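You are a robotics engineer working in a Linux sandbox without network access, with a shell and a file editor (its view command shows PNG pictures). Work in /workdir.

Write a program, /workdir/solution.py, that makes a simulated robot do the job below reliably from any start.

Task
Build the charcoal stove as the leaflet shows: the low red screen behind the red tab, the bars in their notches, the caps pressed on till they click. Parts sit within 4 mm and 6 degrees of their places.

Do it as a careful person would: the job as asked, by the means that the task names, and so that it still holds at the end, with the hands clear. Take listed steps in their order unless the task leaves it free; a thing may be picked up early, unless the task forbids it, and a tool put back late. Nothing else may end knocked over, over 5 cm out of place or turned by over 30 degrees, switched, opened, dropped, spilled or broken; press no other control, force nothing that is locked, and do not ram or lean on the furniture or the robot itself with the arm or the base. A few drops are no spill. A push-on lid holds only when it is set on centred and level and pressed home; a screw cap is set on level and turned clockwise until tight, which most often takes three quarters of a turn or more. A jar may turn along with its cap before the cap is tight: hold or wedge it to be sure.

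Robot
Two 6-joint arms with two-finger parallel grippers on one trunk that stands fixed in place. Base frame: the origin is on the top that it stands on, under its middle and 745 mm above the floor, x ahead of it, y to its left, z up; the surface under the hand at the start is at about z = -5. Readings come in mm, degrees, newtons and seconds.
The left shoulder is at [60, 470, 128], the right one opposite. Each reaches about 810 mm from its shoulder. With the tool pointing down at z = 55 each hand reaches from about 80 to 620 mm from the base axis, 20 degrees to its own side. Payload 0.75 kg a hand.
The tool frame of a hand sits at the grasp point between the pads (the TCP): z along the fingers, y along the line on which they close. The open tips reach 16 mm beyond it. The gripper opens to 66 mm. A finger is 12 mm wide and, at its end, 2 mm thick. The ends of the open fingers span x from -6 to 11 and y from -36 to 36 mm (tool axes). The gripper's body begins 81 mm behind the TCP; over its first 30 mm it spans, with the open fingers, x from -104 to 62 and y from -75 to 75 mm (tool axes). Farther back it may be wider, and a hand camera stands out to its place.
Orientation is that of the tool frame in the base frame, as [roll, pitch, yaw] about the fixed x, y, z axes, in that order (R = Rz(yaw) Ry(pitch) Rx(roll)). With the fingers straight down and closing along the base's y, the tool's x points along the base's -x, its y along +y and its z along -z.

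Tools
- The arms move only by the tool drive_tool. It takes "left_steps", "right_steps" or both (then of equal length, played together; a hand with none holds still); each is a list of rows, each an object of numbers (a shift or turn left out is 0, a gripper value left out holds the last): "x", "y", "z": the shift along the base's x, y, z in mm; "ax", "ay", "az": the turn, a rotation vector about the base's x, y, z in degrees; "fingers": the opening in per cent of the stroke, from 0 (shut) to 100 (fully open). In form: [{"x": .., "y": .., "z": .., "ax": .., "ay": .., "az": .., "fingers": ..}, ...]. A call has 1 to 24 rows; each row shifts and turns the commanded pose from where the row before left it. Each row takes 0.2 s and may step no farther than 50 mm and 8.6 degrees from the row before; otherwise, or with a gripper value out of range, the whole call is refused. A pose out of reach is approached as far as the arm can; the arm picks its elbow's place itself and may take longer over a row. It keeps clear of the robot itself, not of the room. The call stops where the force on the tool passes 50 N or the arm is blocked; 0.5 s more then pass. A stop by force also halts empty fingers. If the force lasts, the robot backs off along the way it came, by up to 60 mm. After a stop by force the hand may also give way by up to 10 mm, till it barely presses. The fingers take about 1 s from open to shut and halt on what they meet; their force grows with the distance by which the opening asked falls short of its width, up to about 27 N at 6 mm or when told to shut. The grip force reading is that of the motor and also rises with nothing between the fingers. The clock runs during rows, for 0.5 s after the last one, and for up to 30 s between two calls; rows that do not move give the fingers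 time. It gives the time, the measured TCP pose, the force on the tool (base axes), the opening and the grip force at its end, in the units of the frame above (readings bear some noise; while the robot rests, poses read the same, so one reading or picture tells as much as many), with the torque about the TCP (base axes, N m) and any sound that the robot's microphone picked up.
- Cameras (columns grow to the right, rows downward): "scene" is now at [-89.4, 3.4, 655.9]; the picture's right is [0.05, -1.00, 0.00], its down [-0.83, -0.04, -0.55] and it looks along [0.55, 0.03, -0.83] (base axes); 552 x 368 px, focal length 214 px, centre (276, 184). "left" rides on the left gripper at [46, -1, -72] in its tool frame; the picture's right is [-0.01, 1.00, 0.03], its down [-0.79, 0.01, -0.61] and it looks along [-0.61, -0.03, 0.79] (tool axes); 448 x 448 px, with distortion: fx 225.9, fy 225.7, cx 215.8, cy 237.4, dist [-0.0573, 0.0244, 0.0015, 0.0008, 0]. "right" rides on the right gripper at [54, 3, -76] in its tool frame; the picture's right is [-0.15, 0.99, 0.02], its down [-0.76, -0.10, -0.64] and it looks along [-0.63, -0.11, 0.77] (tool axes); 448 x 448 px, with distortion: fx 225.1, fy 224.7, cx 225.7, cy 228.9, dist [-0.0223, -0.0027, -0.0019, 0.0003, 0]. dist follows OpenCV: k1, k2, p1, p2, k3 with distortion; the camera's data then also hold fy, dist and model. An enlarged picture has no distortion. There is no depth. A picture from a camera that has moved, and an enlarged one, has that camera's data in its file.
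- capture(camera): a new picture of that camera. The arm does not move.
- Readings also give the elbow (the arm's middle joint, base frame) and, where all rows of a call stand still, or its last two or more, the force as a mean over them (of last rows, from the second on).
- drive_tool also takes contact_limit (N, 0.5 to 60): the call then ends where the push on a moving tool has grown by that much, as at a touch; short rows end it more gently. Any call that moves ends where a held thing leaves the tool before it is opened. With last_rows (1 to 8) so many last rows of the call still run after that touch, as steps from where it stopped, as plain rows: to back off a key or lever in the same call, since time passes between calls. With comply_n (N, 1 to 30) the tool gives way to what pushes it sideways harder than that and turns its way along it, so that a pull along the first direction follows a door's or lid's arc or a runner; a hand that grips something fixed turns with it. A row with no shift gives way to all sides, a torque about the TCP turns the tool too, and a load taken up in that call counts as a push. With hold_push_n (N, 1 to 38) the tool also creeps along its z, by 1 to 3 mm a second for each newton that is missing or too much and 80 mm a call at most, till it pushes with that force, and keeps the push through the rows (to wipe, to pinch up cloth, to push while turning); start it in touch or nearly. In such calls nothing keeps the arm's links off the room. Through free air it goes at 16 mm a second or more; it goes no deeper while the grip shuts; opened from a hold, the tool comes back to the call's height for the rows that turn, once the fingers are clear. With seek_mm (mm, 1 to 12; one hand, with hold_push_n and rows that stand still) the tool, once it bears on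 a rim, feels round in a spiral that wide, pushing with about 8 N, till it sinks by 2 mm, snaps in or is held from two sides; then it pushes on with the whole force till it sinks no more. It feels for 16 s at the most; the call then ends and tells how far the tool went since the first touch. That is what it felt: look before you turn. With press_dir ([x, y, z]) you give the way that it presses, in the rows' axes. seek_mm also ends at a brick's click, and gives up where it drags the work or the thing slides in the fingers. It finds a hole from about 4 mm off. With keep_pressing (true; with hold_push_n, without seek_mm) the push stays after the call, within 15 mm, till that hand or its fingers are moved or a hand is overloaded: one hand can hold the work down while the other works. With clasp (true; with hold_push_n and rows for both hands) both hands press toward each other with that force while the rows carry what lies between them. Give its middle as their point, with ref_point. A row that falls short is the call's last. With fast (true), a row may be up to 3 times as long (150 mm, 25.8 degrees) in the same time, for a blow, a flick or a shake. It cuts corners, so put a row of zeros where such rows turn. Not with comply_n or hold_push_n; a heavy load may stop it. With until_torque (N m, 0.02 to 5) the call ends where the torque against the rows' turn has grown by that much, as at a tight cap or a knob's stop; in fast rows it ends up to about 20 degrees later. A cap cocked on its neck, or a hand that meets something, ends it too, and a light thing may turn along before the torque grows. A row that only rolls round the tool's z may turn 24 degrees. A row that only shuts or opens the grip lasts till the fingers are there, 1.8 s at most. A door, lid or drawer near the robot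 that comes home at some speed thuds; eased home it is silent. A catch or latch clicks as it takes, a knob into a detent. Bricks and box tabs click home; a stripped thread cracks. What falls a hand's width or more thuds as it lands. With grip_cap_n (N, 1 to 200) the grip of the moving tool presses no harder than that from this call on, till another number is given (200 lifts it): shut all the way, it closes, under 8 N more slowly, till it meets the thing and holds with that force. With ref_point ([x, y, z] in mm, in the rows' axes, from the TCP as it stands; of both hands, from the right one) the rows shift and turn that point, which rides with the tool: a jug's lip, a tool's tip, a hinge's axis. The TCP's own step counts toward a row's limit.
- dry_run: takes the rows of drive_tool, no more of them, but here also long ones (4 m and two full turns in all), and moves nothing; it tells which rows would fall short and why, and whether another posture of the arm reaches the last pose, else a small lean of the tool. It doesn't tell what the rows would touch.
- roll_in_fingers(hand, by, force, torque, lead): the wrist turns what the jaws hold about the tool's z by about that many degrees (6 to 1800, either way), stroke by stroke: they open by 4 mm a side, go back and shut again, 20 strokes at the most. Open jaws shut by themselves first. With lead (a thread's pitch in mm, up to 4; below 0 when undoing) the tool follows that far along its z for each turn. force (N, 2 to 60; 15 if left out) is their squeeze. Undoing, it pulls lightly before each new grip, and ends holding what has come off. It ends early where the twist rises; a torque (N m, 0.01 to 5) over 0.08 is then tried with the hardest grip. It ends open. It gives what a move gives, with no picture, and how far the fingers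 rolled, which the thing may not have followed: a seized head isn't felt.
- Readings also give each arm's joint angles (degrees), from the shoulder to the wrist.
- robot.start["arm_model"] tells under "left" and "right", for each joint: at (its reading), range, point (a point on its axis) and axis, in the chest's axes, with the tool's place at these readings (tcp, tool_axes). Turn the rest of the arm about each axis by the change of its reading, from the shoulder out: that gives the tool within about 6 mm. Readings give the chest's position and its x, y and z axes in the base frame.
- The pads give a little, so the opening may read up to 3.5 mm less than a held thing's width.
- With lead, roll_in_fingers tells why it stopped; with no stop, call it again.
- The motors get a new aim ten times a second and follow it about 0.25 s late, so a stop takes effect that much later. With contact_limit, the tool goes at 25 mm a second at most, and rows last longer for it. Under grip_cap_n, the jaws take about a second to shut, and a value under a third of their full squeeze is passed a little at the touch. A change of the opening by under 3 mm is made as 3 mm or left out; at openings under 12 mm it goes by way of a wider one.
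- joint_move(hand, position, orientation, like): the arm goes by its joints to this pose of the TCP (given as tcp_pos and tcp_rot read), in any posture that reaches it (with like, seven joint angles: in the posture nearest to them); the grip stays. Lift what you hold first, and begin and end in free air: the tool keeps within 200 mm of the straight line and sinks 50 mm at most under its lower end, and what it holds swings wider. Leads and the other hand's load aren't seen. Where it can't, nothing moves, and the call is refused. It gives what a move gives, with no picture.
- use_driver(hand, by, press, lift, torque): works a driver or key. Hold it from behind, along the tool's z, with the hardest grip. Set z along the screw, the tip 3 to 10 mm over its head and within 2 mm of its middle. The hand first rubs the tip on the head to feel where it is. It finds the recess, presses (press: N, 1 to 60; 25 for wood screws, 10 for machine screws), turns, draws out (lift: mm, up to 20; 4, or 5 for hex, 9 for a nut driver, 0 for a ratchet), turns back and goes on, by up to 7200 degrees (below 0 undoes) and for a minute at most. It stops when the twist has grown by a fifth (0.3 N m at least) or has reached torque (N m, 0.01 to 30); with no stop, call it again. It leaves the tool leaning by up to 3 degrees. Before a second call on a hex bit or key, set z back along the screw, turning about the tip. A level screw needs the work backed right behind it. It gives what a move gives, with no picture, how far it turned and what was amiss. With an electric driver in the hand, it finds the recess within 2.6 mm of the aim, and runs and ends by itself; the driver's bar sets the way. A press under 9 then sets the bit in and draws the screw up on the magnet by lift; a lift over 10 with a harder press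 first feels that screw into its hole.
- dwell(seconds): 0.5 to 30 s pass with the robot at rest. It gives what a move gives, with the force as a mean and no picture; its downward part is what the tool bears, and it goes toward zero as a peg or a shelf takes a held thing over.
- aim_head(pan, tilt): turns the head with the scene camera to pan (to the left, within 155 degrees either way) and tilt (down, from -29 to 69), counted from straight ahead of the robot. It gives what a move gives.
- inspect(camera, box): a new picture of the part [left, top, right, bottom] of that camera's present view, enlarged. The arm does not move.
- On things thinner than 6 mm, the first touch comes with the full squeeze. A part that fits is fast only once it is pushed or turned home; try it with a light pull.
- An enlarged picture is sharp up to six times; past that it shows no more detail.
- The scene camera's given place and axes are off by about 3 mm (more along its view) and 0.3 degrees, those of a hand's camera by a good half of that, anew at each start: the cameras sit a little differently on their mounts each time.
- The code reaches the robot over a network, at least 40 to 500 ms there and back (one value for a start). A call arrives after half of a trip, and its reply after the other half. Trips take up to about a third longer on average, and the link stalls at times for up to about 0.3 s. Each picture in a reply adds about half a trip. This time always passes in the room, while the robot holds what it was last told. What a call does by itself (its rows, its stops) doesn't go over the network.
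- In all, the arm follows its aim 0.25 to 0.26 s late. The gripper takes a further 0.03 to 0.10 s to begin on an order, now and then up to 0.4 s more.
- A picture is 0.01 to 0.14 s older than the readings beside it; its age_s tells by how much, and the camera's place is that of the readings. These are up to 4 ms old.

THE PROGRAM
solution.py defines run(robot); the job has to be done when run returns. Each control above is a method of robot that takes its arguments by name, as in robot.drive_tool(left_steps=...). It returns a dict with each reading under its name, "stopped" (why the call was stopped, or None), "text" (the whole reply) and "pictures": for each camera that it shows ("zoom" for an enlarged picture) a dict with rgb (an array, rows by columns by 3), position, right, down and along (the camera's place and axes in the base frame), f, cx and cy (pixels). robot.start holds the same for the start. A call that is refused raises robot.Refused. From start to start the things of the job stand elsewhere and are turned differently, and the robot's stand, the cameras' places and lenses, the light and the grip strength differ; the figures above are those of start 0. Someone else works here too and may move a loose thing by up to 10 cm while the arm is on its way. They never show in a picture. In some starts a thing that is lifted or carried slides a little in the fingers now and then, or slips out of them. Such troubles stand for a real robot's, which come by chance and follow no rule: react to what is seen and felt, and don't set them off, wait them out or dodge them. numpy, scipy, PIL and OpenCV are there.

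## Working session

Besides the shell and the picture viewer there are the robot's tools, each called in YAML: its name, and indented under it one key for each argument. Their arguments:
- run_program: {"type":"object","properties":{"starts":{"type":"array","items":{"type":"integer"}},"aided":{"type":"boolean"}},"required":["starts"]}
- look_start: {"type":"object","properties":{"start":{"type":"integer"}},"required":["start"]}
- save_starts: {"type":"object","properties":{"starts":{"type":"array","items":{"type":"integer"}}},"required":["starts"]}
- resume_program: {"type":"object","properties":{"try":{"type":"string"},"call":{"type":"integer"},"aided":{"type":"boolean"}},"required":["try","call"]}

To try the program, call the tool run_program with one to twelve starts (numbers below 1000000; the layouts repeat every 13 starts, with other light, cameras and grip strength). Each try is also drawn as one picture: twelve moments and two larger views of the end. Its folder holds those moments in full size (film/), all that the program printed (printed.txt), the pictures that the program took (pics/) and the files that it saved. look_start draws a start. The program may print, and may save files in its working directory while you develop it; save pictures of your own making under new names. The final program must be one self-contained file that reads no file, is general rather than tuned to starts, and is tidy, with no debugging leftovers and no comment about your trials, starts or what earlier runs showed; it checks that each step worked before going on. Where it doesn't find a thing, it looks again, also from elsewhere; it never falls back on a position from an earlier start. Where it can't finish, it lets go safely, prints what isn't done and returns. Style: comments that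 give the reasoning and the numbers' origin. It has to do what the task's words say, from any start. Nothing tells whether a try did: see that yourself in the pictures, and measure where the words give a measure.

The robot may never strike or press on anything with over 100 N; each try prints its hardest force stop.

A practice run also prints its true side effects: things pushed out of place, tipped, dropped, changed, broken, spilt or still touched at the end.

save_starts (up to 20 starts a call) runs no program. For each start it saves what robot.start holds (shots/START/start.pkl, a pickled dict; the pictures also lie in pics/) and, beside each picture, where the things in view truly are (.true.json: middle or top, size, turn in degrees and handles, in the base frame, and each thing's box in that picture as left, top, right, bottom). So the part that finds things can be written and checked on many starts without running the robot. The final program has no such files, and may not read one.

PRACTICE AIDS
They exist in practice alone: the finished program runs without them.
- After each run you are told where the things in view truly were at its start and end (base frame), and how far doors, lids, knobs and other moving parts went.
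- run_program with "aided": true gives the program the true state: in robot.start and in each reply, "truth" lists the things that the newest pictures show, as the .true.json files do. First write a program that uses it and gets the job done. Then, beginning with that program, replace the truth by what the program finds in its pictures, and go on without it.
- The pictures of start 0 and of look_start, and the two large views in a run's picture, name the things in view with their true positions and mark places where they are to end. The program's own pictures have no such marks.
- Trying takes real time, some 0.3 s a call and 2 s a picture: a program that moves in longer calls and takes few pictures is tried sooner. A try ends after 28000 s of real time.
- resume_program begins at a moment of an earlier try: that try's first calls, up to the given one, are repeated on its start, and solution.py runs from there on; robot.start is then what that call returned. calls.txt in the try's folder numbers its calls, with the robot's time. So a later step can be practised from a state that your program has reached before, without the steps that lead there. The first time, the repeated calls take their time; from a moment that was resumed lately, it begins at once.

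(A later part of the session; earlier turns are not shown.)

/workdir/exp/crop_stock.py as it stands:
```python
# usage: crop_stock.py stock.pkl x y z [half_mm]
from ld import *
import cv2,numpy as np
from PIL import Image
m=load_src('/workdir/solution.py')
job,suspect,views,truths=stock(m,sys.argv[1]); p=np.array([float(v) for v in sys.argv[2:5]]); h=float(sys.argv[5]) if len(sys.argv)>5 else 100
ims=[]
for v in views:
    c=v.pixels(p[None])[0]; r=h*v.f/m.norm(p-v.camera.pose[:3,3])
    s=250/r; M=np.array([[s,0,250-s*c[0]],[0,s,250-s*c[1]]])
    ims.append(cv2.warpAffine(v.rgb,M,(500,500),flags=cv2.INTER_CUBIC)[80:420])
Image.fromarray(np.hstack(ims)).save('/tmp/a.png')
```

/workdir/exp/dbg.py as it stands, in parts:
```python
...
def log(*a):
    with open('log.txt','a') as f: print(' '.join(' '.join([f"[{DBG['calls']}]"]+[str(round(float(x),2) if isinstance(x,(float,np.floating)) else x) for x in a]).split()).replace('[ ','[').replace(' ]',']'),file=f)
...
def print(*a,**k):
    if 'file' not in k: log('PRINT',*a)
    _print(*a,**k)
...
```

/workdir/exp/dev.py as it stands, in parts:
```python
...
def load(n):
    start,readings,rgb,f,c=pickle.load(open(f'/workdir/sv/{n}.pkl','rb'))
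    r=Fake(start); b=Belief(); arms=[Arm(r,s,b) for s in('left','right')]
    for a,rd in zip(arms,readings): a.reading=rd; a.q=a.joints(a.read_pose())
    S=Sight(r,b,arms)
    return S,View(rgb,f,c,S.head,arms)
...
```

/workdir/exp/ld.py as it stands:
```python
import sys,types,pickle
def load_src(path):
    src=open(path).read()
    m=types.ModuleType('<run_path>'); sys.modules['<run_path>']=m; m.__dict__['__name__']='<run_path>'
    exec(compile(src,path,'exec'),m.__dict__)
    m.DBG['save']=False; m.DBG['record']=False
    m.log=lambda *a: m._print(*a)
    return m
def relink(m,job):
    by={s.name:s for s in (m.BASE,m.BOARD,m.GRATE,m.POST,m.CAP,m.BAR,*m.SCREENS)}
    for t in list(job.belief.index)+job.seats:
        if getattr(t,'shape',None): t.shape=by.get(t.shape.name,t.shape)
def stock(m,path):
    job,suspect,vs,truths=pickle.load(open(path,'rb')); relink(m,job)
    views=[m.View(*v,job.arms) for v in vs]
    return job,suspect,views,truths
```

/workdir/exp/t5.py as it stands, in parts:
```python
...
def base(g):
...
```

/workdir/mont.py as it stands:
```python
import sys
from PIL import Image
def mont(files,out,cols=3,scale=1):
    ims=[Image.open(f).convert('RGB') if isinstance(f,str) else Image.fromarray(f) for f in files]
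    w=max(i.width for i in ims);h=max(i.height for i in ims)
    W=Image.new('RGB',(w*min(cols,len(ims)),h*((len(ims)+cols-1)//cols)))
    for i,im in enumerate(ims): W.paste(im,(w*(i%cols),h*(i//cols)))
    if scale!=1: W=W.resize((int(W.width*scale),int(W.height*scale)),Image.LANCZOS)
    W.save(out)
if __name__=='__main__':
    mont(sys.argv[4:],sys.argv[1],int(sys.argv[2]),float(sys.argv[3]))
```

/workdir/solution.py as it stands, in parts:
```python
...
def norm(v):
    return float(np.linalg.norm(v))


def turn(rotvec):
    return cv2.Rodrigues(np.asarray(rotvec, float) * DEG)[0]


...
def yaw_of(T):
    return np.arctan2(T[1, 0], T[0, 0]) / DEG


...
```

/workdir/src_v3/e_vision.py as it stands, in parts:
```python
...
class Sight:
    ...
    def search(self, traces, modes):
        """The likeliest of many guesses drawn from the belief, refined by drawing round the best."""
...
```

```bash
cd /workdir && awk -F'[][]' '$2>=2035 && $2<=2041' runs/027_start58/log.txt | grep "fit#"; grep "^\[1830\] stock\|^\[1997\] stock" runs/027_start58/log.txt | awk '$9!="0.0" || $8<0.8' | cut -c1-150; N=$(awk -F'[][]' '$2==2041' runs/027_start58/log.txt | grep "fit#" | head -2 | sed 's/.*fit#\([0-9]*\).*/\1/' | xargs printf "runs/027_start58/dbg/%03d.jpg "); python3 mont.py /tmp/a.png 1 1 $N
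```

```text
[2035] fit#552 base+post+tall screen+notched screen scene+left+right q=0.78 zz=49.7
[2035] fit#553 cap scene+left+right q=0.79 zz=0.1
[2035] fit#554 cap scene+left+right q=0.78 zz=0.1 FAIL
[2035] fit#555 cap scene+left+right q=0.78 zz=0.1 FAIL
[2041] fit#556 base+post+tall screen+notched screen scene+left+right q=0.44 zz=1.9 FAIL
[2041] fit#557 cap scene+left+right q=0.77 zz=0.6
[2041] fit#558 cap scene+left+right q=0.77 zz=0.6 FAIL
[2041] fit#559 cap scene+left+right q=0.77 zz=0.6 FAIL
[1830] stock post [490.9 245.5 9.8] 533 0.75 0.0 est-true [-2. -5.6 -0.8] yaw -0.4 tilt 0.8/2
[1830] stock low screen [274.3 169.7 33.] 1032 0.88 0.0 est-true [-2.5 -3.3 -0.4] yaw -0.7 tilt 0.4/0
[1830] stock notched screen [362.6 53.9 32.9] 1123 0.81 0.0 est-true [-2.6 -3.9 -0.5] yaw -1.3 tilt 0.4/0
[1830] stock notched screen [388.2 258.6 33.3] 1019 0.92 0.0 est-true [-2.6 -4.9 -0.1] yaw -0.5 tilt 1.7/2
[1830] stock tall screen [469.9 150.2 32.6] 759 0.73 0.87 est-true [-6.1 0.7 -1.] yaw -0.3 tilt 5.9/0
[1830] stock post [464.3 41.3 9.5] 976 0.76 0.0 est-true [-3.8 -5.3 -1.] yaw 1.1 tilt 0.6/0
[1997] stock post [261.5 68.6 10.] 1398 0.7 0.91 est-true [-2.1 -4.7 -0.6] yaw 0.8 tilt 2.1/2
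[1997] stock post [490.8 244.9 9.8] 317 0.73 0.0 est-true [-1.9 -3.5 -0.8] yaw -0.3 tilt 1.4/0
[1997] stock low screen [274.3 169.8 32.7] 1057 0.85 0.0 est-true [-2.6 -3.2 -0.7] yaw -0.4 tilt 0.1/0
[1997] stock notched screen [362.3 52.8 32.9] 1118 0.28 0.89 est-true [-2.9 -5.3 -0.5] yaw -0.3 tilt 1.4/2
[1997] stock notched screen [388.2 258.3 32.9] 1003 0.53 0.89 est-true [-2.9 -5.7 -0.5] yaw -0.2 tilt 0.1/0
[1997] stock tall screen [478.4 143.9 33.1] 759 0.81 0.0 est-true [-2.5 -5.2 -0.3] yaw -0.5 tilt 0.2/0
[1997] stock grate [371.1 114.2 10.9] 2693 0.77 0.89 est-true [-2.9 -4.8 0.3] yaw -0.3 tilt 0.1/0
[1997] stock grate [381.4 199. 10.1] 2721 0.78 0.0 est-true [-3.6 -5. -0.5] yaw -0.4 tilt 0.1/0
[1997] stock post [464.3 41.6 9.4] 951 0.72 0.0 est-true [-3.7 -2.8 -1.1] yaw 1.7 tilt 0.3/2
[1997] stock bar [375.8 156.7 119.9] 1703 0.76 0.93 est-true [-2.2 -5.3 0.1] yaw -0.3 tilt 0.1/90
[1997] stock bar [324.4 159.8 120.2] 1741 0.76 0.91 est-true [-2.6 -5.2 0.3] yaw -0.2 tilt 0.0/0
```

View /tmp/a.png

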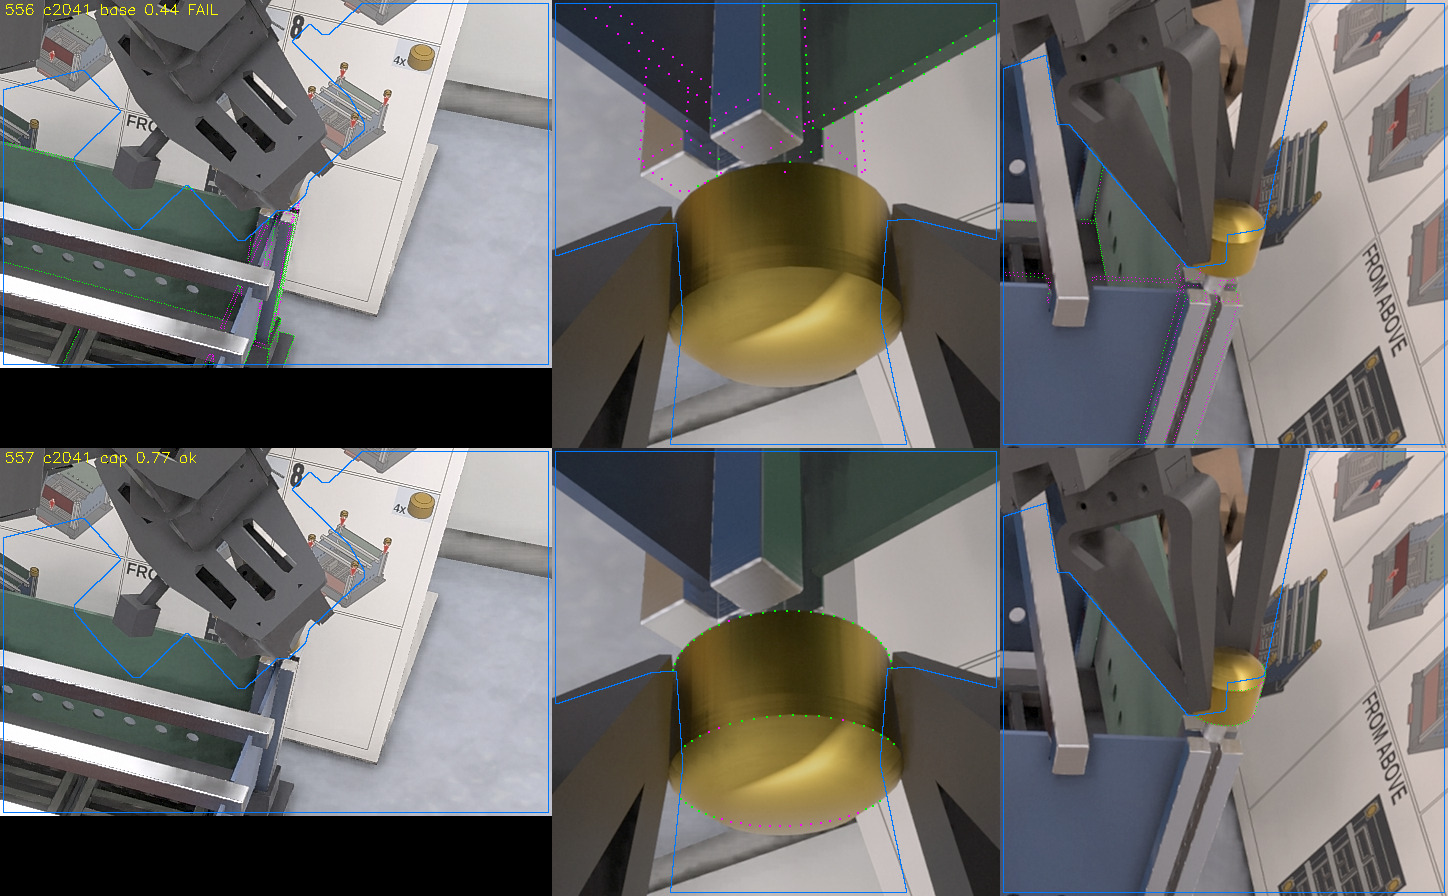

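```bash
cd /workdir && cat > exp/attempts.py <<'E'
import glob,re,collections,sys,numpy as np
Q=collections.defaultdict(collections.Counter); odd=[]
for f in sorted(sum([glob.glob(f'/workdir/runs/{p}_*/log.txt') for p in sys.argv[1:]],[])):
    name=None
    for l in open(f):
        if ' plan ' in l:
            m=re.search(r'-> (.*?) (left|right) \[',l); name=m.group(1).split()[-1] if 'way' not in m.group(1) else None; n=0; p=0; c=l.split()[0]
        if ' inhand ' in l and name: n+=1
        if re.search(r'mv .P',l) and name: p+=1
        if ' placed ' in l and name:
            Q[name][n]+=1
            if name=='cap': Q['press'][p]+=1
            if n>{'screen':6}.get(name,3) or p>8: odd.append(f"{f.split('/')[3]}{c}{name}:{n}/{p}")
            name=None
for k,v in Q.items(): print(k,sorted(v.items()))
print(' '.join(odd))
E
python3 exp/attempts.py 025 026 027; L=$(grep -n "> back right cap" runs/027_start57/log.txt | tail -1 | cut -d: -f1); sed -n "$L,$((L+110))p" runs/027_start57/log.txt | grep -v "fit#\|stock" | cut -c1-160 | head -64
```

```text
grate [(2, 71)]
post [(2, 132), (3, 5), (4, 1), (6, 1), (10, 1), (22, 1)]
screen [(5, 145), (6, 1), (7, 1)]
bar [(2, 97), (3, 6), (17, 2), (18, 3)]
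cap [(2, 95), (3, 14), (4, 3), (5, 1), (17, 7), (18, 22)]
press [(0, 30), (2, 1), (3, 15), (4, 13), (5, 11), (6, 15), (7, 22), (8, 12), (9, 8), (10, 4), (12, 3), (13, 2), (14, 1), (15, 1), (16, 2), (18, 1), (32, 1)]
025_start26[568]cap:2/13 025_start26[615]cap:2/9 025_start26[678]cap:2/9 025_start26[721]cap:2/10 025_start28[193]post:10/3 025_start28[740]cap:2/10 025_start30[599]cap:2/9 025_start31[234]post:6/3 025_start31[801]cap:18/0 025_start31[923]cap:18/0 025_start31[1042]cap:18/0 025_start31[1164]cap:18/0 025_start31[1317]cap:18/0 025_start31[1440]cap:18/0 025_start31[1606]cap:18/0 025_start31[1728]cap:18/0 025_start31[1846]cap:17/0 025_start31[1960]cap:18/0 025_start31[2079]cap:17/0 025_start31[2194]cap:18/3 025_start31[2341]cap:17/0 025_start31[2459]cap:17/0 025_start31[2579]cap:18/0 025_start31[2699]cap:17/0 025_start31[2815]cap:18/0 025_start31[2936]cap:18/0 025_start31[3076]cap:18/0 025_start31[3192]cap:17/0 025_start31[3308]cap:18/0 025_start31[3431]cap:18/0 025_start31[3549]cap:17/0 025_start31[3665]cap:18/0 025_start32[693]cap:2/10 025_start34[699]cap:5/0 025_start36[731]cap:3/16 026_start38[311]post:4/3 026_start40[791]cap:2/9 026_start42[260]post:22/3 026_start47[460]screen:7/0 026_start48[837]cap:2/16 026_start48[886]cap:2/10 026_start48[1024]cap:3/12 027_start51[828]cap:2/15 027_start51[914]cap:2/9 027_start52[995]cap:4/6 027_start53[1115]cap:2/9 027_start53[1207]cap:2/9 027_start55[1071]cap:18/0 027_start56[704]cap:2/12 027_start56[786]cap:4/3 027_start57[845]cap:2/18 027_start57[959]cap:2/32 027_start57[1098]cap:2/12 027_start57[1182]cap:3/14 027_start58[750]bar:18/0 027_start58[956]bar:17/0 027_start58[1168]bar:18/3 027_start58[1320]bar:18/2 027_start58[1469]bar:17/0 027_start58[1921]cap:4/6 027_start58[2022]cap:18/0 027_start58[2207]cap:18/0 027_start58[2365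]cap:18/0 027_start58[2552]cap:18/0 027_start60[788]cap:2/13 027_start61[929]cap:2/9
[959] plan back right cap -> back right cap right [150. 1. 11.] 0 [0 0 8] 46 8.32
[962] mv r n=34 [24. -42.7 0.4] err [-0.1 -0.8 -1.8] [0.1 0.1 0.1] F [1. 0. 4.] w 41.8
[964] seen [-0.1 -0.5 0.4 -0.1 0. 0.] est-true [-2.3 2. -0.4] yaw 1.2 tilt 84.9/85
[966] mv r n=4 [-9.1 20.8 -22.] err [-0.1 -1.3 -0.1] [-0.3 -0.3 0.3] F [-3. -7. 3.] w 41.8
[967] mv r n=3 [-5.5 13.8 -14.5] err [2.3 -1.4 2.8] [-0. -0.2 -0.1] F [-2. -14. 10.] w 42.2
[968] mv r n=4 [-2.3 1.4 -2.8] err [2.6 -1.1 2.8] [0.1 0.1 -0.5] F [-2. -14. 11.] w 42.5
[969] mv r n=4 [-2.6 1.1 -2.8] err [2.2 -0.5 3.] [0.4 -0.1 -0.3] F [-4. -16. 12.] w 42.5
[970] grip 25.2 25.91 26.3 [-0. -0.9 0.3 0.1 -0.1 -0.3]
[971] mv rT n=2 [0. -0. 16.] err [-2.1 0.4 -4.3] [-0.2 -0.2 0.1] F [-0. 1. -7.] w 25.2
[974] mv r n=32 [314.7 11.5 147.2] err [-2.6 4.4 -2.9] [0.1 -0.1 0.4] F [0. -0. 4.] w 25.2
[977] inhand [0.5 0.1 -0.8 0.2 0.3 0.1] 0.94 misfit [-2.6 4.9 24.2 -2.7 4.7 24.1] est-true [-2.9 1.5 -0.9] yaw 13.4 tilt 0.3/0
[978] mv r n=2 [2.6 -4.9 -8.2] err [-2.8 4.2 -1.4] [-0.1 -0.3 0.3] F [10. 10. -0.] w 25.2
[979] mv r n=5 [2.8 -4.2 1.4] err [0.2 0.6 -2.8] [-0.1 0.1 0.4] F [1. 1. 4.] w 25.2
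[980] mv r n=5 [-0.2 -0.6 2.8] err [-0.4 -0.2 -0.8] [0.1 -0.1 0.2] F [1. 0. 3.] w 25.2
[981] mv rT n=6 [0.4 0.1 -16.2] err [-0.1 0. 1.9] [0.3 -0.3 0.1] F [-1. -1. 4.] w 25.2
[984] inhand [0. -0. -0. 0. -0.1 -0.1] 0.94 misfit [-0.1 -0. 1.1 -0.1 -0.1 0.9] est-true [-2.4 1.5 -1.1] yaw 13.0 tilt 0.4/1
[985] mv rT n=1 [0.2 0.2 -1.9] err [1.5 0.7 1.9] [0.2 -0.1 -0.1] F [-2. -2. 2.] w 25.2
[986] mv rP8 n=1 [-0.8 -1.1 -1.8] err [0.8 1.1 1.8] [0.3 -0.2 0.] F [-4. -5. 7.] w 25.2
[987] mv rP13 n=1 [-0.7 -1.2 -1.7] err [0.7 1.2 1.7] [0.1 -0.1 0.] F [-5. -5. 10.] w 25.2
[988] mv rP18 n=1 [-1. -1.3 -1.] err [1. 1.3 1.] [0.2 0. -0.] F [-1. -2. 14.] w 25.2
[989] mv rP23 n=1 [-0.5 -0.9 -0.1] err [0.5 0.9 0.1] [0.1 0.2 0.2] F [2. 2. 20.] w 25.2
[990] mv rP28 n=1 [0.4 0.5 6.3] err [-0.4 -0.5 -6.3] [-0.7 0.8 0.5] F [-3. -4. 18.] w 25.2
[991] mv rP0 n=1 [0.2 -0.4 5.5] err [-0.2 0.4 -5.5] [-0.6 0.6 0.2] F [-6. -5. -2.] w 25.2
[993] mv r n=4 [-12.8 -29. 31.1] err [0.4 0.7 1.2] [0.2 -0.3 -0.] F [10. 10. -2.] w 42.2
[995] mv r n=3 [15. 29.2 9.7] err [-0.6 1.2 0.7] [0. -0.1 0.2] F [-9. -9. -3.] w 0.0
[996] mv r n=2 [0.5 -1.2 -12.7] err [0.8 -0.6 -0.5] [-0.1 0.1 -0.2] F [-0. 2. 3.] w 0.0
[997] mv rT n=3 [-0.8 0.6 -9.5] err [-0.6 0.4 -0.6] [-0.1 0.2 0.2] F [1. 1. 4.] w 0.0
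[998] mv rP8 n=1 [0.6 -1.5 1.5] err [-0.6 1.5 -1.5] [0.3 0.1 0.1] F [3. 4. 10.] w 0.0
[999] mv rP13 n=1 [1.6 -1.5 1.5] err [-1.6 1.5 -1.5] [0.2 0.3 0.3] F [-2. -2. 12.] w 0.0
[1000] mv rP18 n=1 [2.3 -2.2 1.9] err [-2.3 2.2 -1.9] [0.2 0.3 0.3] F [3. 2. 17.] w 0.0
[1001] mv rP23 n=1 [7.1 -5.8 2.6] err [-7.1 5.8 -2.6] [0.2 0.6 0.9] F [-1. 1. 20.] w 0.0
[1002] mv rP28 n=1 [13.1 -4.9 26.1] err [-13.1 4.9 -26.1] [-2.3 2.3 1.6] F [-1. 1. 14.] w 0.0
[1003] mv rP33 n=1 [13. -4.7 26.1] err [-13. 4.7 -26.1] [-2.2 2.3 1.7] F [-1. 2. 18.] w 0.0
[1004] mv rP38 n=1 [13. -3.9 26.] err [-13. 3.9 -26.] [-2.3 2.6 1.8] F [-5. -2. 20.] w 0.0
[1005] mv rP43 n=1 [13. -3.5 26.1] err [-13. 3.5 -26.1] [-2.4 2.5 1.7] F [-3. -1. 23.] w 0.0
[1006] mv rP48 n=1 [13.2 -3.2 26.1] err [-13.2 3.2 -26.1] [-2.3 2.6 1.9] F [1. 1. 27.] w 0.0
[1007] mv rP53 n=1 [13.2 -2.9 26.2] err [-13.2 2.9 -26.2] [-2.4 2.7 1.9] F [-1. 2. 31.] w 0.0
[1008] mv rP58 n=1 [13.2 -2.9 26.3] err [-13.2 2.9 -26.3] [-2.4 2.6 1.9] F [3. 3. 36.] w 0.0
[1009] mv rP63 n=1 [13. -2.6 26.3] err [-13. 2.6 -26.3] [-2.5 2.7 2.] F [3. 7. 39.] w 0.0
[1010] mv rP0 n=1 [11.2 -5.5 23.4] err [-11.2 5.5 -23.4] [-1.4 1.9 1.1] F [0. 2. -3.] w 0.0
[1011] mv r n=3 [11. -5.4 48.4] err [-2.2 1.1 0.4] [0.3 0.1 -0.] F [1. 3. -6.] w 0.0
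[1013] mv r n=1 [2.2 -1.2 -3.4] err [-0.5 0.1 -0.1] [0. 0.1 -0.1] F [-2. -0. 2.] w 0.0
[1014] mv r n=2 [0.5 -0.1 -11.9] err [0.4 -0.2 0.3] [-0. 0.2 -0.3] F [0. 1. 4.] w 0.0
[1015] mv rT n=3 [-0.4 0.2 -10.3] err [0.3 -0. 0.3] [0. -0.2 0.1] F [2. -1. 4.] w 0.0
[1016] mv rP8 n=1 [0.5 -1.3 1.4] err [-0.5 1.3 -1.4] [0.4 0. -0.2] F [4. 3. 11.] w 0.0
[1017] mv rP13 n=1 [1.5 -1.5 1.7] err [-1.5 1.5 -1.7] [0.3 0.1 0.2] F [-2. -2. 11.] w 0.0
[1018] mv rP18 n=1 [1.7 -1.5 1.8] err [-1.7 1.5 -1.8] [0.4 0.4 0.] F [2. 2. 18.] w 0.0
[1019] mv rP23 n=1 [5.1 -3.3 2.6] err [-5.1 3.3 -2.6] [0.2 0.8 0.4] F [-2. -0. 19.] w 0.0
[1020] mv rP28 n=1 [7.7 -5.1 2.8] err [-7.7 5.1 -2.8] [0.1 0.7 1.2] F [-0. 2. 22.] w 0.0
[1021] mv rP33 n=1 [12.4 -3.1 24.1] err [-12.4 3.1 -24.1] [-2.2 2.3 1.8] F [-5. -5. 18.] w 0.0
[1022] mv rP38 n=1 [12.4 -2.4 24.2] err [-12.4 2.4 -24.2] [-2.4 2.4 1.8] F [-6. -5. 20.] w 0.0
[1023] mv rP43 n=1 [12.4 -2.8 24.2] err [-12.4 2.8 -24.2] [-2.2 2.5 1.8] F [-2. 0. 26.] w 0.0
[1024] mv rP48 n=1 [12.4 -2.3 24.3] err [-12.4 2.3 -24.3] [-2.2 2.6 1.9] F [-5. -2. 29.] w 0.0
[1025] mv rP53 n=1 [12.3 -1.9 24.4] err [-12.3 1.9 -24.4] [-2.3 2.6 2.] F [4. 6. 36.] w 0.0
[1026] mv rP58 n=1 [12.3 -1.4 24.4] err [-12.3 1.4 -24.4] [-2.3 2.7 2.1] F [-1. -0. 37.] w 0.0
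[1027] mv rP63 n=1 [12.1 -0.4 24.6] err [-12.1 0.4 -24.6] [-2.4 2.9 2.] F [-5. -3. 41.] w 0.0
[1028] mv rP0 n=1 [9.7 -3.6 17.4] err [-9.7 3.6 -17.4] [-1.4 1.8 1.] F [-3. -1. -3.] w 0.0
[1029] mv r n=3 [9.7 -3.6 42.4] err [-0.1 -0.2 0.9] [0. 0.1 -0.] F [2. 2. -6.] w 0.0
[1032] placed 0.95 [0.6 -2.9 1.3 0.6 -2.8 1.3] False est-true [-2.6 1.7 -0.8] yaw 33.9 tilt 0.6/1
[1032] plan front left cap -> way station right [422. -139. 8.] 2 [0 0 8] -12 0.23
[1034] mv r n=19 [-59. -145. -131.5] err [0.4 -0.6 0.2] [-0.1 0.2 -0.1] F [-0. 0. 4.] w 0.0
[1036] seen [-0. -0.3 0.3 0. -0. 0.1] est-true [-3.3 1.8 -1.3] yaw -11.9 tilt 0.0/0
[1038] mv r n=3 [1.9 2.2 -14.] err [-1.4 0.6 -0.2] [-0. -0.1 0.5] F [-0. -0. 3.] w 41.4
[1039] mv r n=3 [4.5 2.1 -19.3] err [-0.2 -0. 1.2] [-0.1 0.1 -0.] F [-7. -6. 2.] w 41.4
```

```bash
cd /workdir && cat > exp/endstate.py <<'E'
# true end state from the last stock's truths (aided runs)
from ld import *
import glob,re,numpy as np
m=load_src('/workdir/solution.py')
for d in sorted(sum([glob.glob(f'/workdir/runs/{p}_*') for p in sys.argv[1:]],[])):
    fs=sorted(glob.glob(d+'/stock*.pkl'),key=lambda f:int(re.search(r'stock(\d+)',f).group(1)))
    if not fs: continue
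    job,_,_,truths=pickle.load(open(fs[-1],'rb'))
    things={}
    for tr in truths[-20:]:
        for t in (tr['things'] if isinstance(tr,dict) else tr): things[t['name'],tuple(np.round(np.array(t['centre'])/8))]=t
    by=lambda n:[t for (k,_),t in things.items() if k.endswith(n)]
    P=np.array([t['centre'] for t in by('post')]); k=job.k
    yaw=m.yaw_of(job.base.pose); R=m.turn(m.Z*yaw); c=P.mean(0)
    loc=lambda t:(np.array(t['centre'])-c)@R
    caps=[loc(t) for t in by('cap')]; bars=[loc(t) for t in by('bar')]
    print(d[-11:],'posttilt',[t.get('tilt') for t in by('post')],'cap off',[round(float(np.linalg.norm(abs(p[:2])-100*k)),1) for p in caps],'z',[round(float(p[2]-64*k),1) for p in caps],'bar y',[round(float(p[1]),1) for p in bars],flush=True)
E
cd exp; OMP_NUM_THREADS=1 python3 endstate.py 025 027 2>&1 | cut -c1-150
```

```text
025_start26 posttilt [0, 0, 0, 0] cap off [0.7, 0.6, 0.4] z [-0.7, -0.7, -0.7] bar y [-1.3, -0.0, -0.8]
025_start27 posttilt [0, 0, 0, 0] cap off [0.5, 0.3, 0.2] z [-0.9, -0.9, -0.9] bar y [0.3, -0.0, 0.7]
025_start28 posttilt [0, 2, 0, 0] cap off [1.3, 0.8, 238.8] z [-0.6, -0.6, -135.6] bar y [-0.2, -0.2, -0.3]
025_start29 posttilt [0, 0, 0, 0] cap off [0.6, 90.9, 1.0] z [-0.5, -136.5, -0.5] bar y [0.5, 0.8, 1.1]
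025_start30 posttilt [0, 0, 0, 0] cap off [0.8, 0.8, 0.8] z [-1.2, -1.2, -1.2] bar y [1.4, 1.5, 0.6]
025_start31 posttilt [0, 0, 0, 0] cap off [0.3, 154.5, 0.6] z [-0.8, -127.8, -0.8] bar y [-0.2, 2.2, 0.5]
025_start32 posttilt [0, 0, 0, 0] cap off [1.0, 0.7, 0.6] z [-0.6, -0.6, -0.6] bar y [-0.7, 0.7, -0.0]
025_start33 posttilt [0, 0, 0, 0] cap off [0.6, 0.9, 0.2] z [-1.3, -1.3, -1.3] bar y [0.6, 0.4, 0.8]
025_start34 posttilt [0, 0, 0, 0] cap off [0.3, 0.3, 0.3] z [-0.2, -0.2, -0.2] bar y [2.0, 1.0, 0.5]
025_start35 posttilt [0, 0, 0, 0] cap off [1.1, 1.4, 0.6] z [-1.4, -1.4, -1.4] bar y [0.2, 1.0, 1.8]
025_start36 posttilt [0, 0, 0, 0] cap off [0.8, 1.3, 0.9] z [-1.2, -1.2, -1.2] bar y [0.5, 1.3, -0.0]
025_start37 posttilt [0, 0, 0, 0] cap off [0.7, 0.2, 1.0] z [-1.2, -1.2, -1.2] bar y [0.9, -0.8, -0.4]
027_start50 posttilt [0, 0, 0, 0] cap off [0.7, 0.7, 0.2] z [-1.1, -1.1, -1.1] bar y [-1.0, -0.7, 1.7]
027_start51 posttilt [0, 0, 0, 1] cap off [1.0, 1.3, 1.4] z [-0.1, -1.1, 0.9] bar y [-1.8, -1.4, -0.8]
027_start52 posttilt [0, 0, 0, 0] cap off [0.6, 0.9, 1.1] z [-0.6, -0.6, -0.6] bar y [-0.0, -2.5, -0.6]
027_start53 posttilt [0, 0, 0, 0] cap off [0.8, 0.0, 0.5] z [-0.8, -0.8, -0.8] bar y [-0.9, -0.2, 1.5]
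027_start54 posttilt [0, 0, 0, 0] cap off [0.5, 0.5, 0.4] z [-0.6, -0.6, -0.6] bar y [-1.2, -0.5, -0.8]
027_start55 posttilt [0, 0, 0, 0] cap off [0.4, 0.4, 0.4] z [-0.5, -0.5, -0.5] bar y [-0.5, 1.0, 0.9]
027_start56 posttilt [0, 0, 0, 0] cap off [0.9, 1.0, 1.3] z [-1.2, -1.2, -1.2] bar y [-1.4, -0.7, -0.1]
027_start57 posttilt [0, 1, 0, 0] cap off [1.9, 0.4, 1.9] z [0.3, -0.7, -0.7] bar y [0.7, 1.4, 2.1]
027_start58 posttilt [2, 2, 0, 0] cap off [172.8, 184.1, 220.9] z [-131.5, -131.5, -131.5] bar y [1.9, 2.5, 1.3]
027_start59 posttilt [0, 0, 0, 0] cap off [0.7, 0.2, 0.4] z [-1.3, -1.3, -1.3] bar y [-0.6, 1.1, -1.7]
027_start60 posttilt [0, 0, 0, 0] cap off [0.6, 0.6, 0.9] z [-0.1, -0.1, -0.1] bar y [0.3, 0.2, -0.2]
027_start61 posttilt [0, 0, 0, 0] cap off [1.3, 0.6, 1.3] z [-1.4, -1.4, -1.4] bar y [-0.1, -0.4, 0.7]
```

```bash
cd /workdir && grep -h "TEXT" runs/02[567]*/log.txt | sed 's/^\[[0-9]*\] //' | cut -c1-100 | sort | uniq -c | sort -rn | head; L=$(grep -n "> back left cap" runs/027_start51/log.txt | tail -1 | cut -d: -f1); sed -n "$L,\$p" runs/027_start51/log.txt | grep "plan.*> .* cap\|mv .P\|TEXT\|placed.*True" | cut -c1-140 | sed 's/n=1 \[[^]]*\] //'
```

```text
    114 TEXT ['heard: snap']
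     43 TEXT ['heard: thud']
      2 TEXT ['heard: pop']
      1 TEXT ['heard: thud, thud']
[828] plan back left cap -> back left cap left [143. 5. -2.] 0 [0 0 8] -12 0.26
[849] mv lP8 err [-0.6 0.4 2.3] [-0.2 -0.5 -0.1] F [1. -0. 3.] w 23.5
[850] mv lP13 err [-0.9 0.3 2.2] [-0.3 -0.5 -0.] F [6. -3. 6.] w 23.5
[851] mv lP18 err [-2. 1.2 2.1] [-0.2 -0.4 0.1] F [4. -2. 8.] w 23.5
[852] mv lP23 err [-2. 1.2 2.] [-0.2 -0.4 -0.] F [8. -5. 13.] w 23.5
[853] mv lP28 err [-2. 1.7 2.] [-0.2 -0.4 0.1] F [8. -4. 17.] w 23.5
[854] mv lP33 err [-2. 1.7 1.8] [-0.3 -0.4 -0.] F [10. -6. 21.] w 23.5
[855] mv lP38 err [-2.1 2.2 1.6] [-0.3 -0.5 -0.1] F [12. -7. 26.] w 23.5
[856] mv lP43 err [-2.2 2.4 1.4] [-0.3 -0.5 -0.1] F [13. -7. 28.] w 23.5
[857] mv lP48 err [-2.5 3. 1.2] [-0.2 -0.3 0.2] F [8. -5. 29.] w 23.5
[858] mv lP0 err [-1.8 0.8 4.8] [-0.4 -0.7 -0.1] F [-0. 0. -2.] w 23.5
[865] mv lP8 err [0.3 -0.2 1.4] [-0.2 -0.3 0.] F [-4. 3. 9.] w 0.0
[866] mv lP13 err [0.4 -0.4 1.3] [-0.2 -0.3 0.1] F [4. -3. 18.] w 0.0
[867] mv lP18 err [0.1 -0.3 1.3] [-0.1 -0.2 0.] F [0. 0. 18.] w 0.0
[868] TEXT ['heard: snap']
[868] mv lP23 err [-0.7 0.1 0.2] [-0. 0. 0.] F [-5. 2. 20.] w 0.0
[869] mv lP0 err [0.1 -0.3 0.2] [-0.2 -0.1 0.] F [-3. 2. 6.] w 0.0
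[873] placed 0.97 [-0.1 0.3 -0.2 -0.1 0.4 -0.1] True est-true [134.3 271.3 119.] yaw 44.4 tilt 0.1/0
[873] plan back right cap -> back right cap right [367. -87. 8.] 2 [0 0 8] -30 3.29
[914] plan back right cap -> back right cap right [367. -87. 8.] 2 [0 0 8] -30 3.87
[935] mv rP8 err [-0.5 -0.5 1.8] [0.2 0.1 0.2] F [-1. 1. 2.] w 23.5
[936] mv rP13 err [-0.9 -1.8 1.8] [-0.1 0.1 0.1] F [-1. -2. 5.] w 23.5
[937] mv rP18 err [-1. -1.7 1.8] [-0. 0.2 0.2] F [4. 5. 10.] w 23.5
[938] mv rP23 err [-0.9 -2.7 1.6] [-0.3 0.4 0.1] F [-4. -4. 11.] w 23.5
[939] mv rP28 err [-0.8 -2.4 1.5] [-0.1 0.4 0.1] F [4. 3. 16.] w 23.5
[940] mv rP33 err [-1. -2.5 1.4] [-0.2 0.4 0.] F [-1. 0. 20.] w 23.5
[941] mv rP38 err [-1.3 -2.9 1.1] [-0.2 0.6 -0.] F [5. 6. 26.] w 23.5
[942] TEXT ['heard: snap']
[942] mv rP43 err [-2.3 -4.6 -0.7] [-0.6 1. -0.4] F [7. 7. 31.] w 23.5
[943] mv rP0 err [-1.9 -3.1 -0.6] [-0.3 0.4 -0.4] F [-4. -6. -5.] w 23.2
[948] placed 0.93 [0.3 0.2 -0.4 0.4 0.3 -0.3] True est-true [3.8 4.4 -0.2] yaw 32.5 tilt 0.3/0
[1007] plan front left cap -> front left cap left [149. -1. -2.] 0 [0 0 8] 0 0.0
[1038] mv lP8 err [0.2 -0.5 1.5] [-0.1 -0.3 -0.1] F [0. 0. 13.] w 22.4
[1039] mv lP13 err [0.2 -0.4 1.5] [-0.1 -0.3 -0.1] F [-2. 1. 16.] w 22.4
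[1040] mv lP18 err [0.1 -0.3 1.4] [-0.2 -0.4 -0.1] F [-2. 3. 18.] w 22.4
[1041] mv lP23 err [0.1 -0.3 1.3] [-0.2 -0.4 -0.] F [-1. 1. 22.] w 22.4
[1042] mv lP28 err [-0.5 -0.1 1.2] [-0.1 -0.3 -0.] F [-4. 4. 23.] w 22.4
[1043] TEXT ['heard: snap']
[1043] mv lP33 err [-0.6 -0.2 0.8] [-0.1 -0.3 -0.] F [2. -2. 30.] w 22.4
[1044] TEXT ['heard: pop']
[1044] mv lP0 err [-0.5 -0.6 1.5] [-0.1 -0.3 -0.4] F [-4. 5. 5.] w 22.4
[1045] TEXT ['heard: snap']
[1049] placed 0.98 [0.4 -0.1 0.7 0.4 -0. 0.7] True est-true [2. 3.5 -1.] yaw -40.8 tilt 0.2/0
[1049] plan front right cap -> front right cap right [385. -123. 9.] 2 [0 0 8] -12 0.79
[1090] plan front right cap -> front right cap right [386. -121. 8.] 2 [0 0 8] -22 0.83
[1111] mv rP8 err [-0.1 1. 1.9] [0.1 -0.4 0.2] F [-4. -7. 6.] w 23.5
[1112] mv rP13 err [0. 1.4 1.9] [0.2 -0.3 0.1] F [-4. -8. 11.] w 23.5
[1113] mv rP18 err [0. 1.4 1.9] [0.2 -0.2 0.2] F [-1. -4. 14.] w 23.5
[1114] mv rP23 err [-0.1 1. 1.8] [0.1 -0.3 0.1] F [-2. -5. 20.] w 23.5
[1115] mv rP28 err [-0.3 1. 1.8] [-0. -0.2 0.3] F [1. -0. 24.] w 23.5
[1116] TEXT ['heard: snap']
[1116] mv rP33 err [-0.8 0.2 0.8] [-0.4 -0.1 -0.1] F [-1. -3. 24.] w 23.5
[1117] mv rP0 err [-0.4 1.1 0.6] [-0.3 -0.3 -0.] F [-1. -4. 1.] w 23.2
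[1122] placed 0.99 [-0.1 0.5 -0.6 -0.2 0.6 -0.6] True est-true [3.4 3.3 0.1] yaw 19.4 tilt 0.1/0
```

```bash
cd /workdir && F=$(grep -l "heard: pop" runs/02[567]*/log.txt | grep -v start51); echo $F; grep -B5 -A8 "heard: pop" $F | grep -v "fit#" | cut -c1-150; grep -h "placed.*True" runs/02[567]*/log.txt | sed 's/.*placed [0-9.]* \[//;s/\].*//' | awk '{printf "%.1f\n", ($3+$6)/2}' | sort -n | uniq -c | awk '{printf "%s:%s ",$2,$1}'; echo; for f in runs/02[567]*/log.txt; do echo -n "${f:14:2}: "; grep -A1 "heard: snap" $f | grep " mv " | sed 's/.* mv .\([A-Z0-9]*\) .*F \[.* \(.*\)\.\] w \(.*\)/\1,\2,\3/' | awk -F, '{printf "%s/%s%s ",$1,$2,($3<1?"t":"")}'; echo -n "| "; done
```

```text
runs/026_start40/log.txt
[742] mv lT n=1 [-0.7 -0.2 -1.7] err [0.7 0.2 1.7] [-0.2 -0.2 -0.1] F [0. -1. 6.] w 24.2
[743] mv lP8 n=1 [-0.8 0.2 -1.4] err [0.8 -0.2 1.4] [-0.1 -0.4 -0.1] F [0. -0. 12.] w 24.2
[744] mv lP13 n=1 [-0.5 -0. -1.1] err [0.5 0. 1.1] [-0.2 -0.6 -0.2] F [1. -1. 18.] w 24.2
[745] TEXT ['heard: snap']
[745] mv lP18 n=1 [0.2 0.1 -0.2] err [-0.2 -0.1 0.2] [-0.1 -0.4 -0.2] F [0. -1. 20.] w 24.2
[746] TEXT ['heard: pop']
[746] mv lP0 n=1 [0.2 0.1 -0.4] err [-0.2 -0.1 0.4] [-0. -0.3 -0.2] F [-7. 5. 2.] w 24.2
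[747] TEXT ['heard: snap']
[748] mv l n=3 [0.1 -0.2 35.3] err [0.5 0.2 -2.1] [0.2 0.2 0.1] F [-3. 1. -5.] w 42.2
[751] placed 0.96 [0.3 -0.1 -0.4 0.3 -0.4 -0.5] True est-true [-0.5 0.9 -0.9] yaw -30.5 tilt 0.3/0
[751] plan back right cap -> back right cap right [299. -193. 3.] 2 [0 0 8] -30 3.61
[752] mv l n=21 [-181.9 147.9 206.1] err [-1.1 -1. -0.3] [-0.2 -0.1 0.2] F [6. -0. 3.] w 42.2
[755] mv r n=24 [20.5 183.5 -315.2] err [3.7 -1.3 2.6] [0.7 -0.5 0.2] F [0. 2. 5.] w 65.4
-0.8:1 -0.6:8 -0.5:10 -0.4:17 -0.3:31 -0.2:26 -0.1:12 0.0:2 0.1:3 0.3:1 0.7:1 
26: P33/30t P13/12t P18/18t P28/21t | 27: P23/16 P18/12 P23/17 P18/12 | 28: P33/17 P48/30 P18/22 | 29: P33/22 P38/25 P33/29 | 30: P18/12 P23/8 P23/17t T/8 | 31: P13/13 P23/12 | 32: P18/16 P28/21 P28/18 P48/28 | 33: P13/8 P13/9 P13/17 P13/10 | 34: T/2 P13/12 P13/9 P13/7 | 35: P13/7 P13/3 P8/3 P18/10 | 36: P33/28 P28/18t P23/24 P33/24 | 37: P33/23 P33/21 P33/20 P28/25 | 38: | 39: P28/28 P33/24 P18/20 P38/25 | 40: P18/20 /-5 P43/29 P33/28 P23/20 | 41: P38/22 P23/12 P28/20 P28/16 | 42: | 43: P38/19 P38/25 | 44: | 45: P13/14 P28/17 P13/15 | 46: | 47: | 48: P48/35t P48/25 P33/22 P28/24t | 49: P18/15 P28/15 P18/11 P13/13 | 50: P28/19 P18/15 P23/13 P23/17 | 51: P23/20t P43/31 P33/30 /-6 P33/24 | 52: P28/18 P28/17 P33/21 P28/9 | 53: P33/20 P43/23 P43/27 | 54: P38/28 P38/25 P33/23 P38/24 | 55: P33/21 P33/25 P38/22 P28/19 | 56: P23/16 P28/22t P13/13 P18/20 | 57: P38/23t P23/19t P28/24t | 58: P28/19 | 59: P18/17 P23/16 P33/20 P33/20 | 60: P13/15t P28/22 P33/22 P33/18 | 61: P38/26 P38/30 P43/28 P38/27 | 
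```

```bash
cd /workdir
grep "PRINT\|INJECT\|hunted\| plan \|placed" runs/027_start55/log.txt | cut -c1-150 | awk -F'[][]' '$2>=930' | head -24; echo; grep "PRINT\|INJECT\|hunted\| plan \|placed\|candidate" runs/027_start53/log.txt | cut -c1-150 | awk -F'[][]' '$2>=1250' | head -14; ls runs/027_start53 | grep stock | tr '\n' ' '
```

```text
[932] INJECT cap 16 [253.3 214.6 174.9]
[935] PRINT Setback: injected drop
[961] hunted cap [294.5 446.3 9.3] [0. 0. -1.] est-true [-1.5 0.3 -0.4] yaw 24.6 tilt 180.0/180
[961] plan front left cap -> way station left [294. 446. 9.] 0 [0 0 8] -142.0 13.13
[984] placed 0.0 [0. 0. 0. 0. 0. 0.] False est-true [5.3 -2.3 1.8] yaw -5.0 tilt 104.0/85
[986] PRINT Setback: the cap does not sit right
[1013] hunted cap [152. -6.2 9.4] [-0.7 0.7 -0.2] est-true [-3.2 2.4 1.2] yaw -26.1 tilt 99.3/85
[1013] plan front left cap -> way station right [152. -6. 9.] 0 [0 0 8] -75 12.64
[1019] PRINT Setback: the cap is not where it was
[1046] hunted cap [151. -6.1 11.8] [-0.7 0.7 -0.2] est-true [-4.1 2.5 3.6] yaw 30.1 tilt 98.8/85
[1046] plan middle bar -> middle bar left [353. 115. 122.] 12 [0. 0. 6.] 0 0.0
[1071] placed 0.95 [0.2 0.1 0.7 0.7 0.1 0.2] False est-true [-1.5 0.6 -0.6] yaw -0.5 tilt 1.9/0
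[1071] plan front left cap -> front left cap left [151. -6. 12.] 0 [0 0 8] -60 11.4
[1139] PRINT Trying again: the cap does not go in
[1186] PRINT Trying again: the cap does not go in
[1203] placed 0.85 [0.8 0.9 0. -0.5 2.3 -0.3] False est-true [-3. 2.4 0.7] yaw 21.1 tilt 95.4/85
[1205] PRINT Setback: the cap had to be put back
[1232] hunted cap [151.8 -4.4 9.9] [-0.7 0.7 -0.1] est-true [-3.3 2.2 1.9] yaw 12.8 tilt 97.6/85
[1232] plan front left cap -> way station right [152. -4. 10.] 0 [0 0 8] -75 13.66
[1238] PRINT Setback: the cap is not where it was
[1271] hunted cap [143.2 5.5 6.9] [0.7 -0.7 0.1] est-true [-1.7 0.9 0.6] yaw 9.6 tilt 84.7/85
[1271] plan front left cap -> way station right [143. 6. 7.] 0 [0 0 8] -60 8.91
[1293] placed 0.0 [0. 0. 0. 0. 0. 0.] False est-true [-1.3 -2. 6.2] yaw -18.8 tilt 38.0/0
[1295] PRINT Setback: the cap does not sit right

[1252] INJECT cap 2 [311.1 -272.8 70.5]
[1255] PRINT Setback: injected drop
[1278] candidate cap [299. -309.6 12.3] [0.5 -0.6 0.6] 348 0.51
[1278] candidate cap [363.7 -446.5 9.4] [-0.2 -0.5 0.8] 407 0.58
[1284] candidate cap [364.3 -446.6 10.1] [-0.3 -0.5 0.8] 415 0.53
[1287] candidate cap [297.6 -307.1 9.6] [-0.2 0.7 0.7] 312 0.64
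[1287] candidate cap [363.7 -446.9 9.4] [-0.2 -0.5 0.8] 408 0.56
[1297] candidate cap [296.3 -307.5 10.7] [-0.5 0.5 0.7] 212 0.79
[1297] candidate cap [298. -308.8 11.8] [0.6 -0.6 0.6] 202 0.6
[1310] candidate cap [297.4 -309.9 10.2] [0. 0.3 1.] 208 0.72
[1319] candidate cap [315.7 -270.7 80.1] [0. 0. 1.] 150 0.57
[1319] candidate cap [235.4 186.5 151.1] [-0.7 -0.4 -0.6] 168 0.57
[1331] candidate cap [315.7 -270.7 80.1] [0. 0. 1.] 150 0.57
[1331] candidate cap [438.3 199.9 146.] [0.6 0.4 0.7] 303 0.55
stock1067.pkl stock118.pkl stock1204.pkl stock1278.pkl stock1360.pkl stock1444.pkl stock1531.pkl stock178.pkl stock546.pkl stock672.pkl stock738.pkl stock800.pkl stock84.pkl stock874.pkl stock948.pkl 
```

```bash
cd /workdir/exp; export OMP_NUM_THREADS=1; python3 crop_stock.py ../runs/027_start53/stock1278.pkl 298 -308 10 80; cp /tmp/a.png /tmp/a1.png; cd ..; N1=$(awk -F'[][]' '$2==1297' runs/027_start53/log.txt | grep "fit#" | head -1 | sed 's/.*fit#\([0-9]*\).*/\1/' | xargs printf "runs/027_start53/dbg/%03d.jpg ");  N2=$(awk -F'[][]' '$2==1013' runs/027_start55/log.txt | grep "fit#" | head -2 | sed 's/.*fit#\([0-9]*\).*/\1/' | xargs printf "runs/027_start55/dbg/%03d.jpg "); python3 mont.py /tmp/a.png 1 0.8 /tmp/a1.png $N2; grep "^\[101[03]\].*candidate" runs/027_start55/log.txt; awk -F'[][]' '$2>=1278 && $2<=1313' runs/027_start53/log.txt | grep "fit#.* cap scene+left+right" | cut -c1-70 | tail -12
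```

```text
[1010] candidate cap [148.4 -1.8 5.4] [0.7 -0.7 -0.2] 167 0.62
[1010] candidate cap [148.6 -3.3 9.5] [0.6 -0.7 0.2] 177 0.9
[1010] candidate cap [147.3 -1.7 8.9] [-0.6 0.7 -0.3] 175 0.84
[1010] candidate cap [145.6 1.2 5.6] [-0.3 0.5 -0.8] 189 0.65
[1010] candidate cap [150.9 -3.7 4.3] [0.7 -0.5 -0.6] 187 0.63
[1013] candidate cap [146.5 -0.4 8.1] [-0.7 0.7 -0.2] 327 0.81
[1281] fit#290 cap scene+left+right q=0.51 zz=6.5 FAIL
[1281] fit#291 cap scene+left+right q=0.47 zz=2.3 FAIL
[1284] fit#292 cap scene+left+right q=0.28 zz=2.3 FAIL
[1284] fit#293 cap scene+left+right q=0.24 zz=2.0 FAIL
[1287] fit#294 cap scene+left+right q=0.47 zz=6.4 FAIL
[1287] fit#295 cap scene+left+right q=0.40 zz=3.6 FAIL
[1290] fit#296 cap scene+left+right q=0.42 zz=0.7 FAIL
[1293] fit#297 cap scene+left+right q=0.43 zz=1.4 FAIL
[1293] fit#298 cap scene+left+right q=0.46 zz=9.0 FAIL
[1300] fit#299 cap scene+left+right q=0.44 zz=0.6 FAIL
[1303] fit#300 cap scene+left+right q=0.26 zz=1.8 FAIL
[1313] fit#301 cap scene+left+right q=0.84 zz=29.0
```

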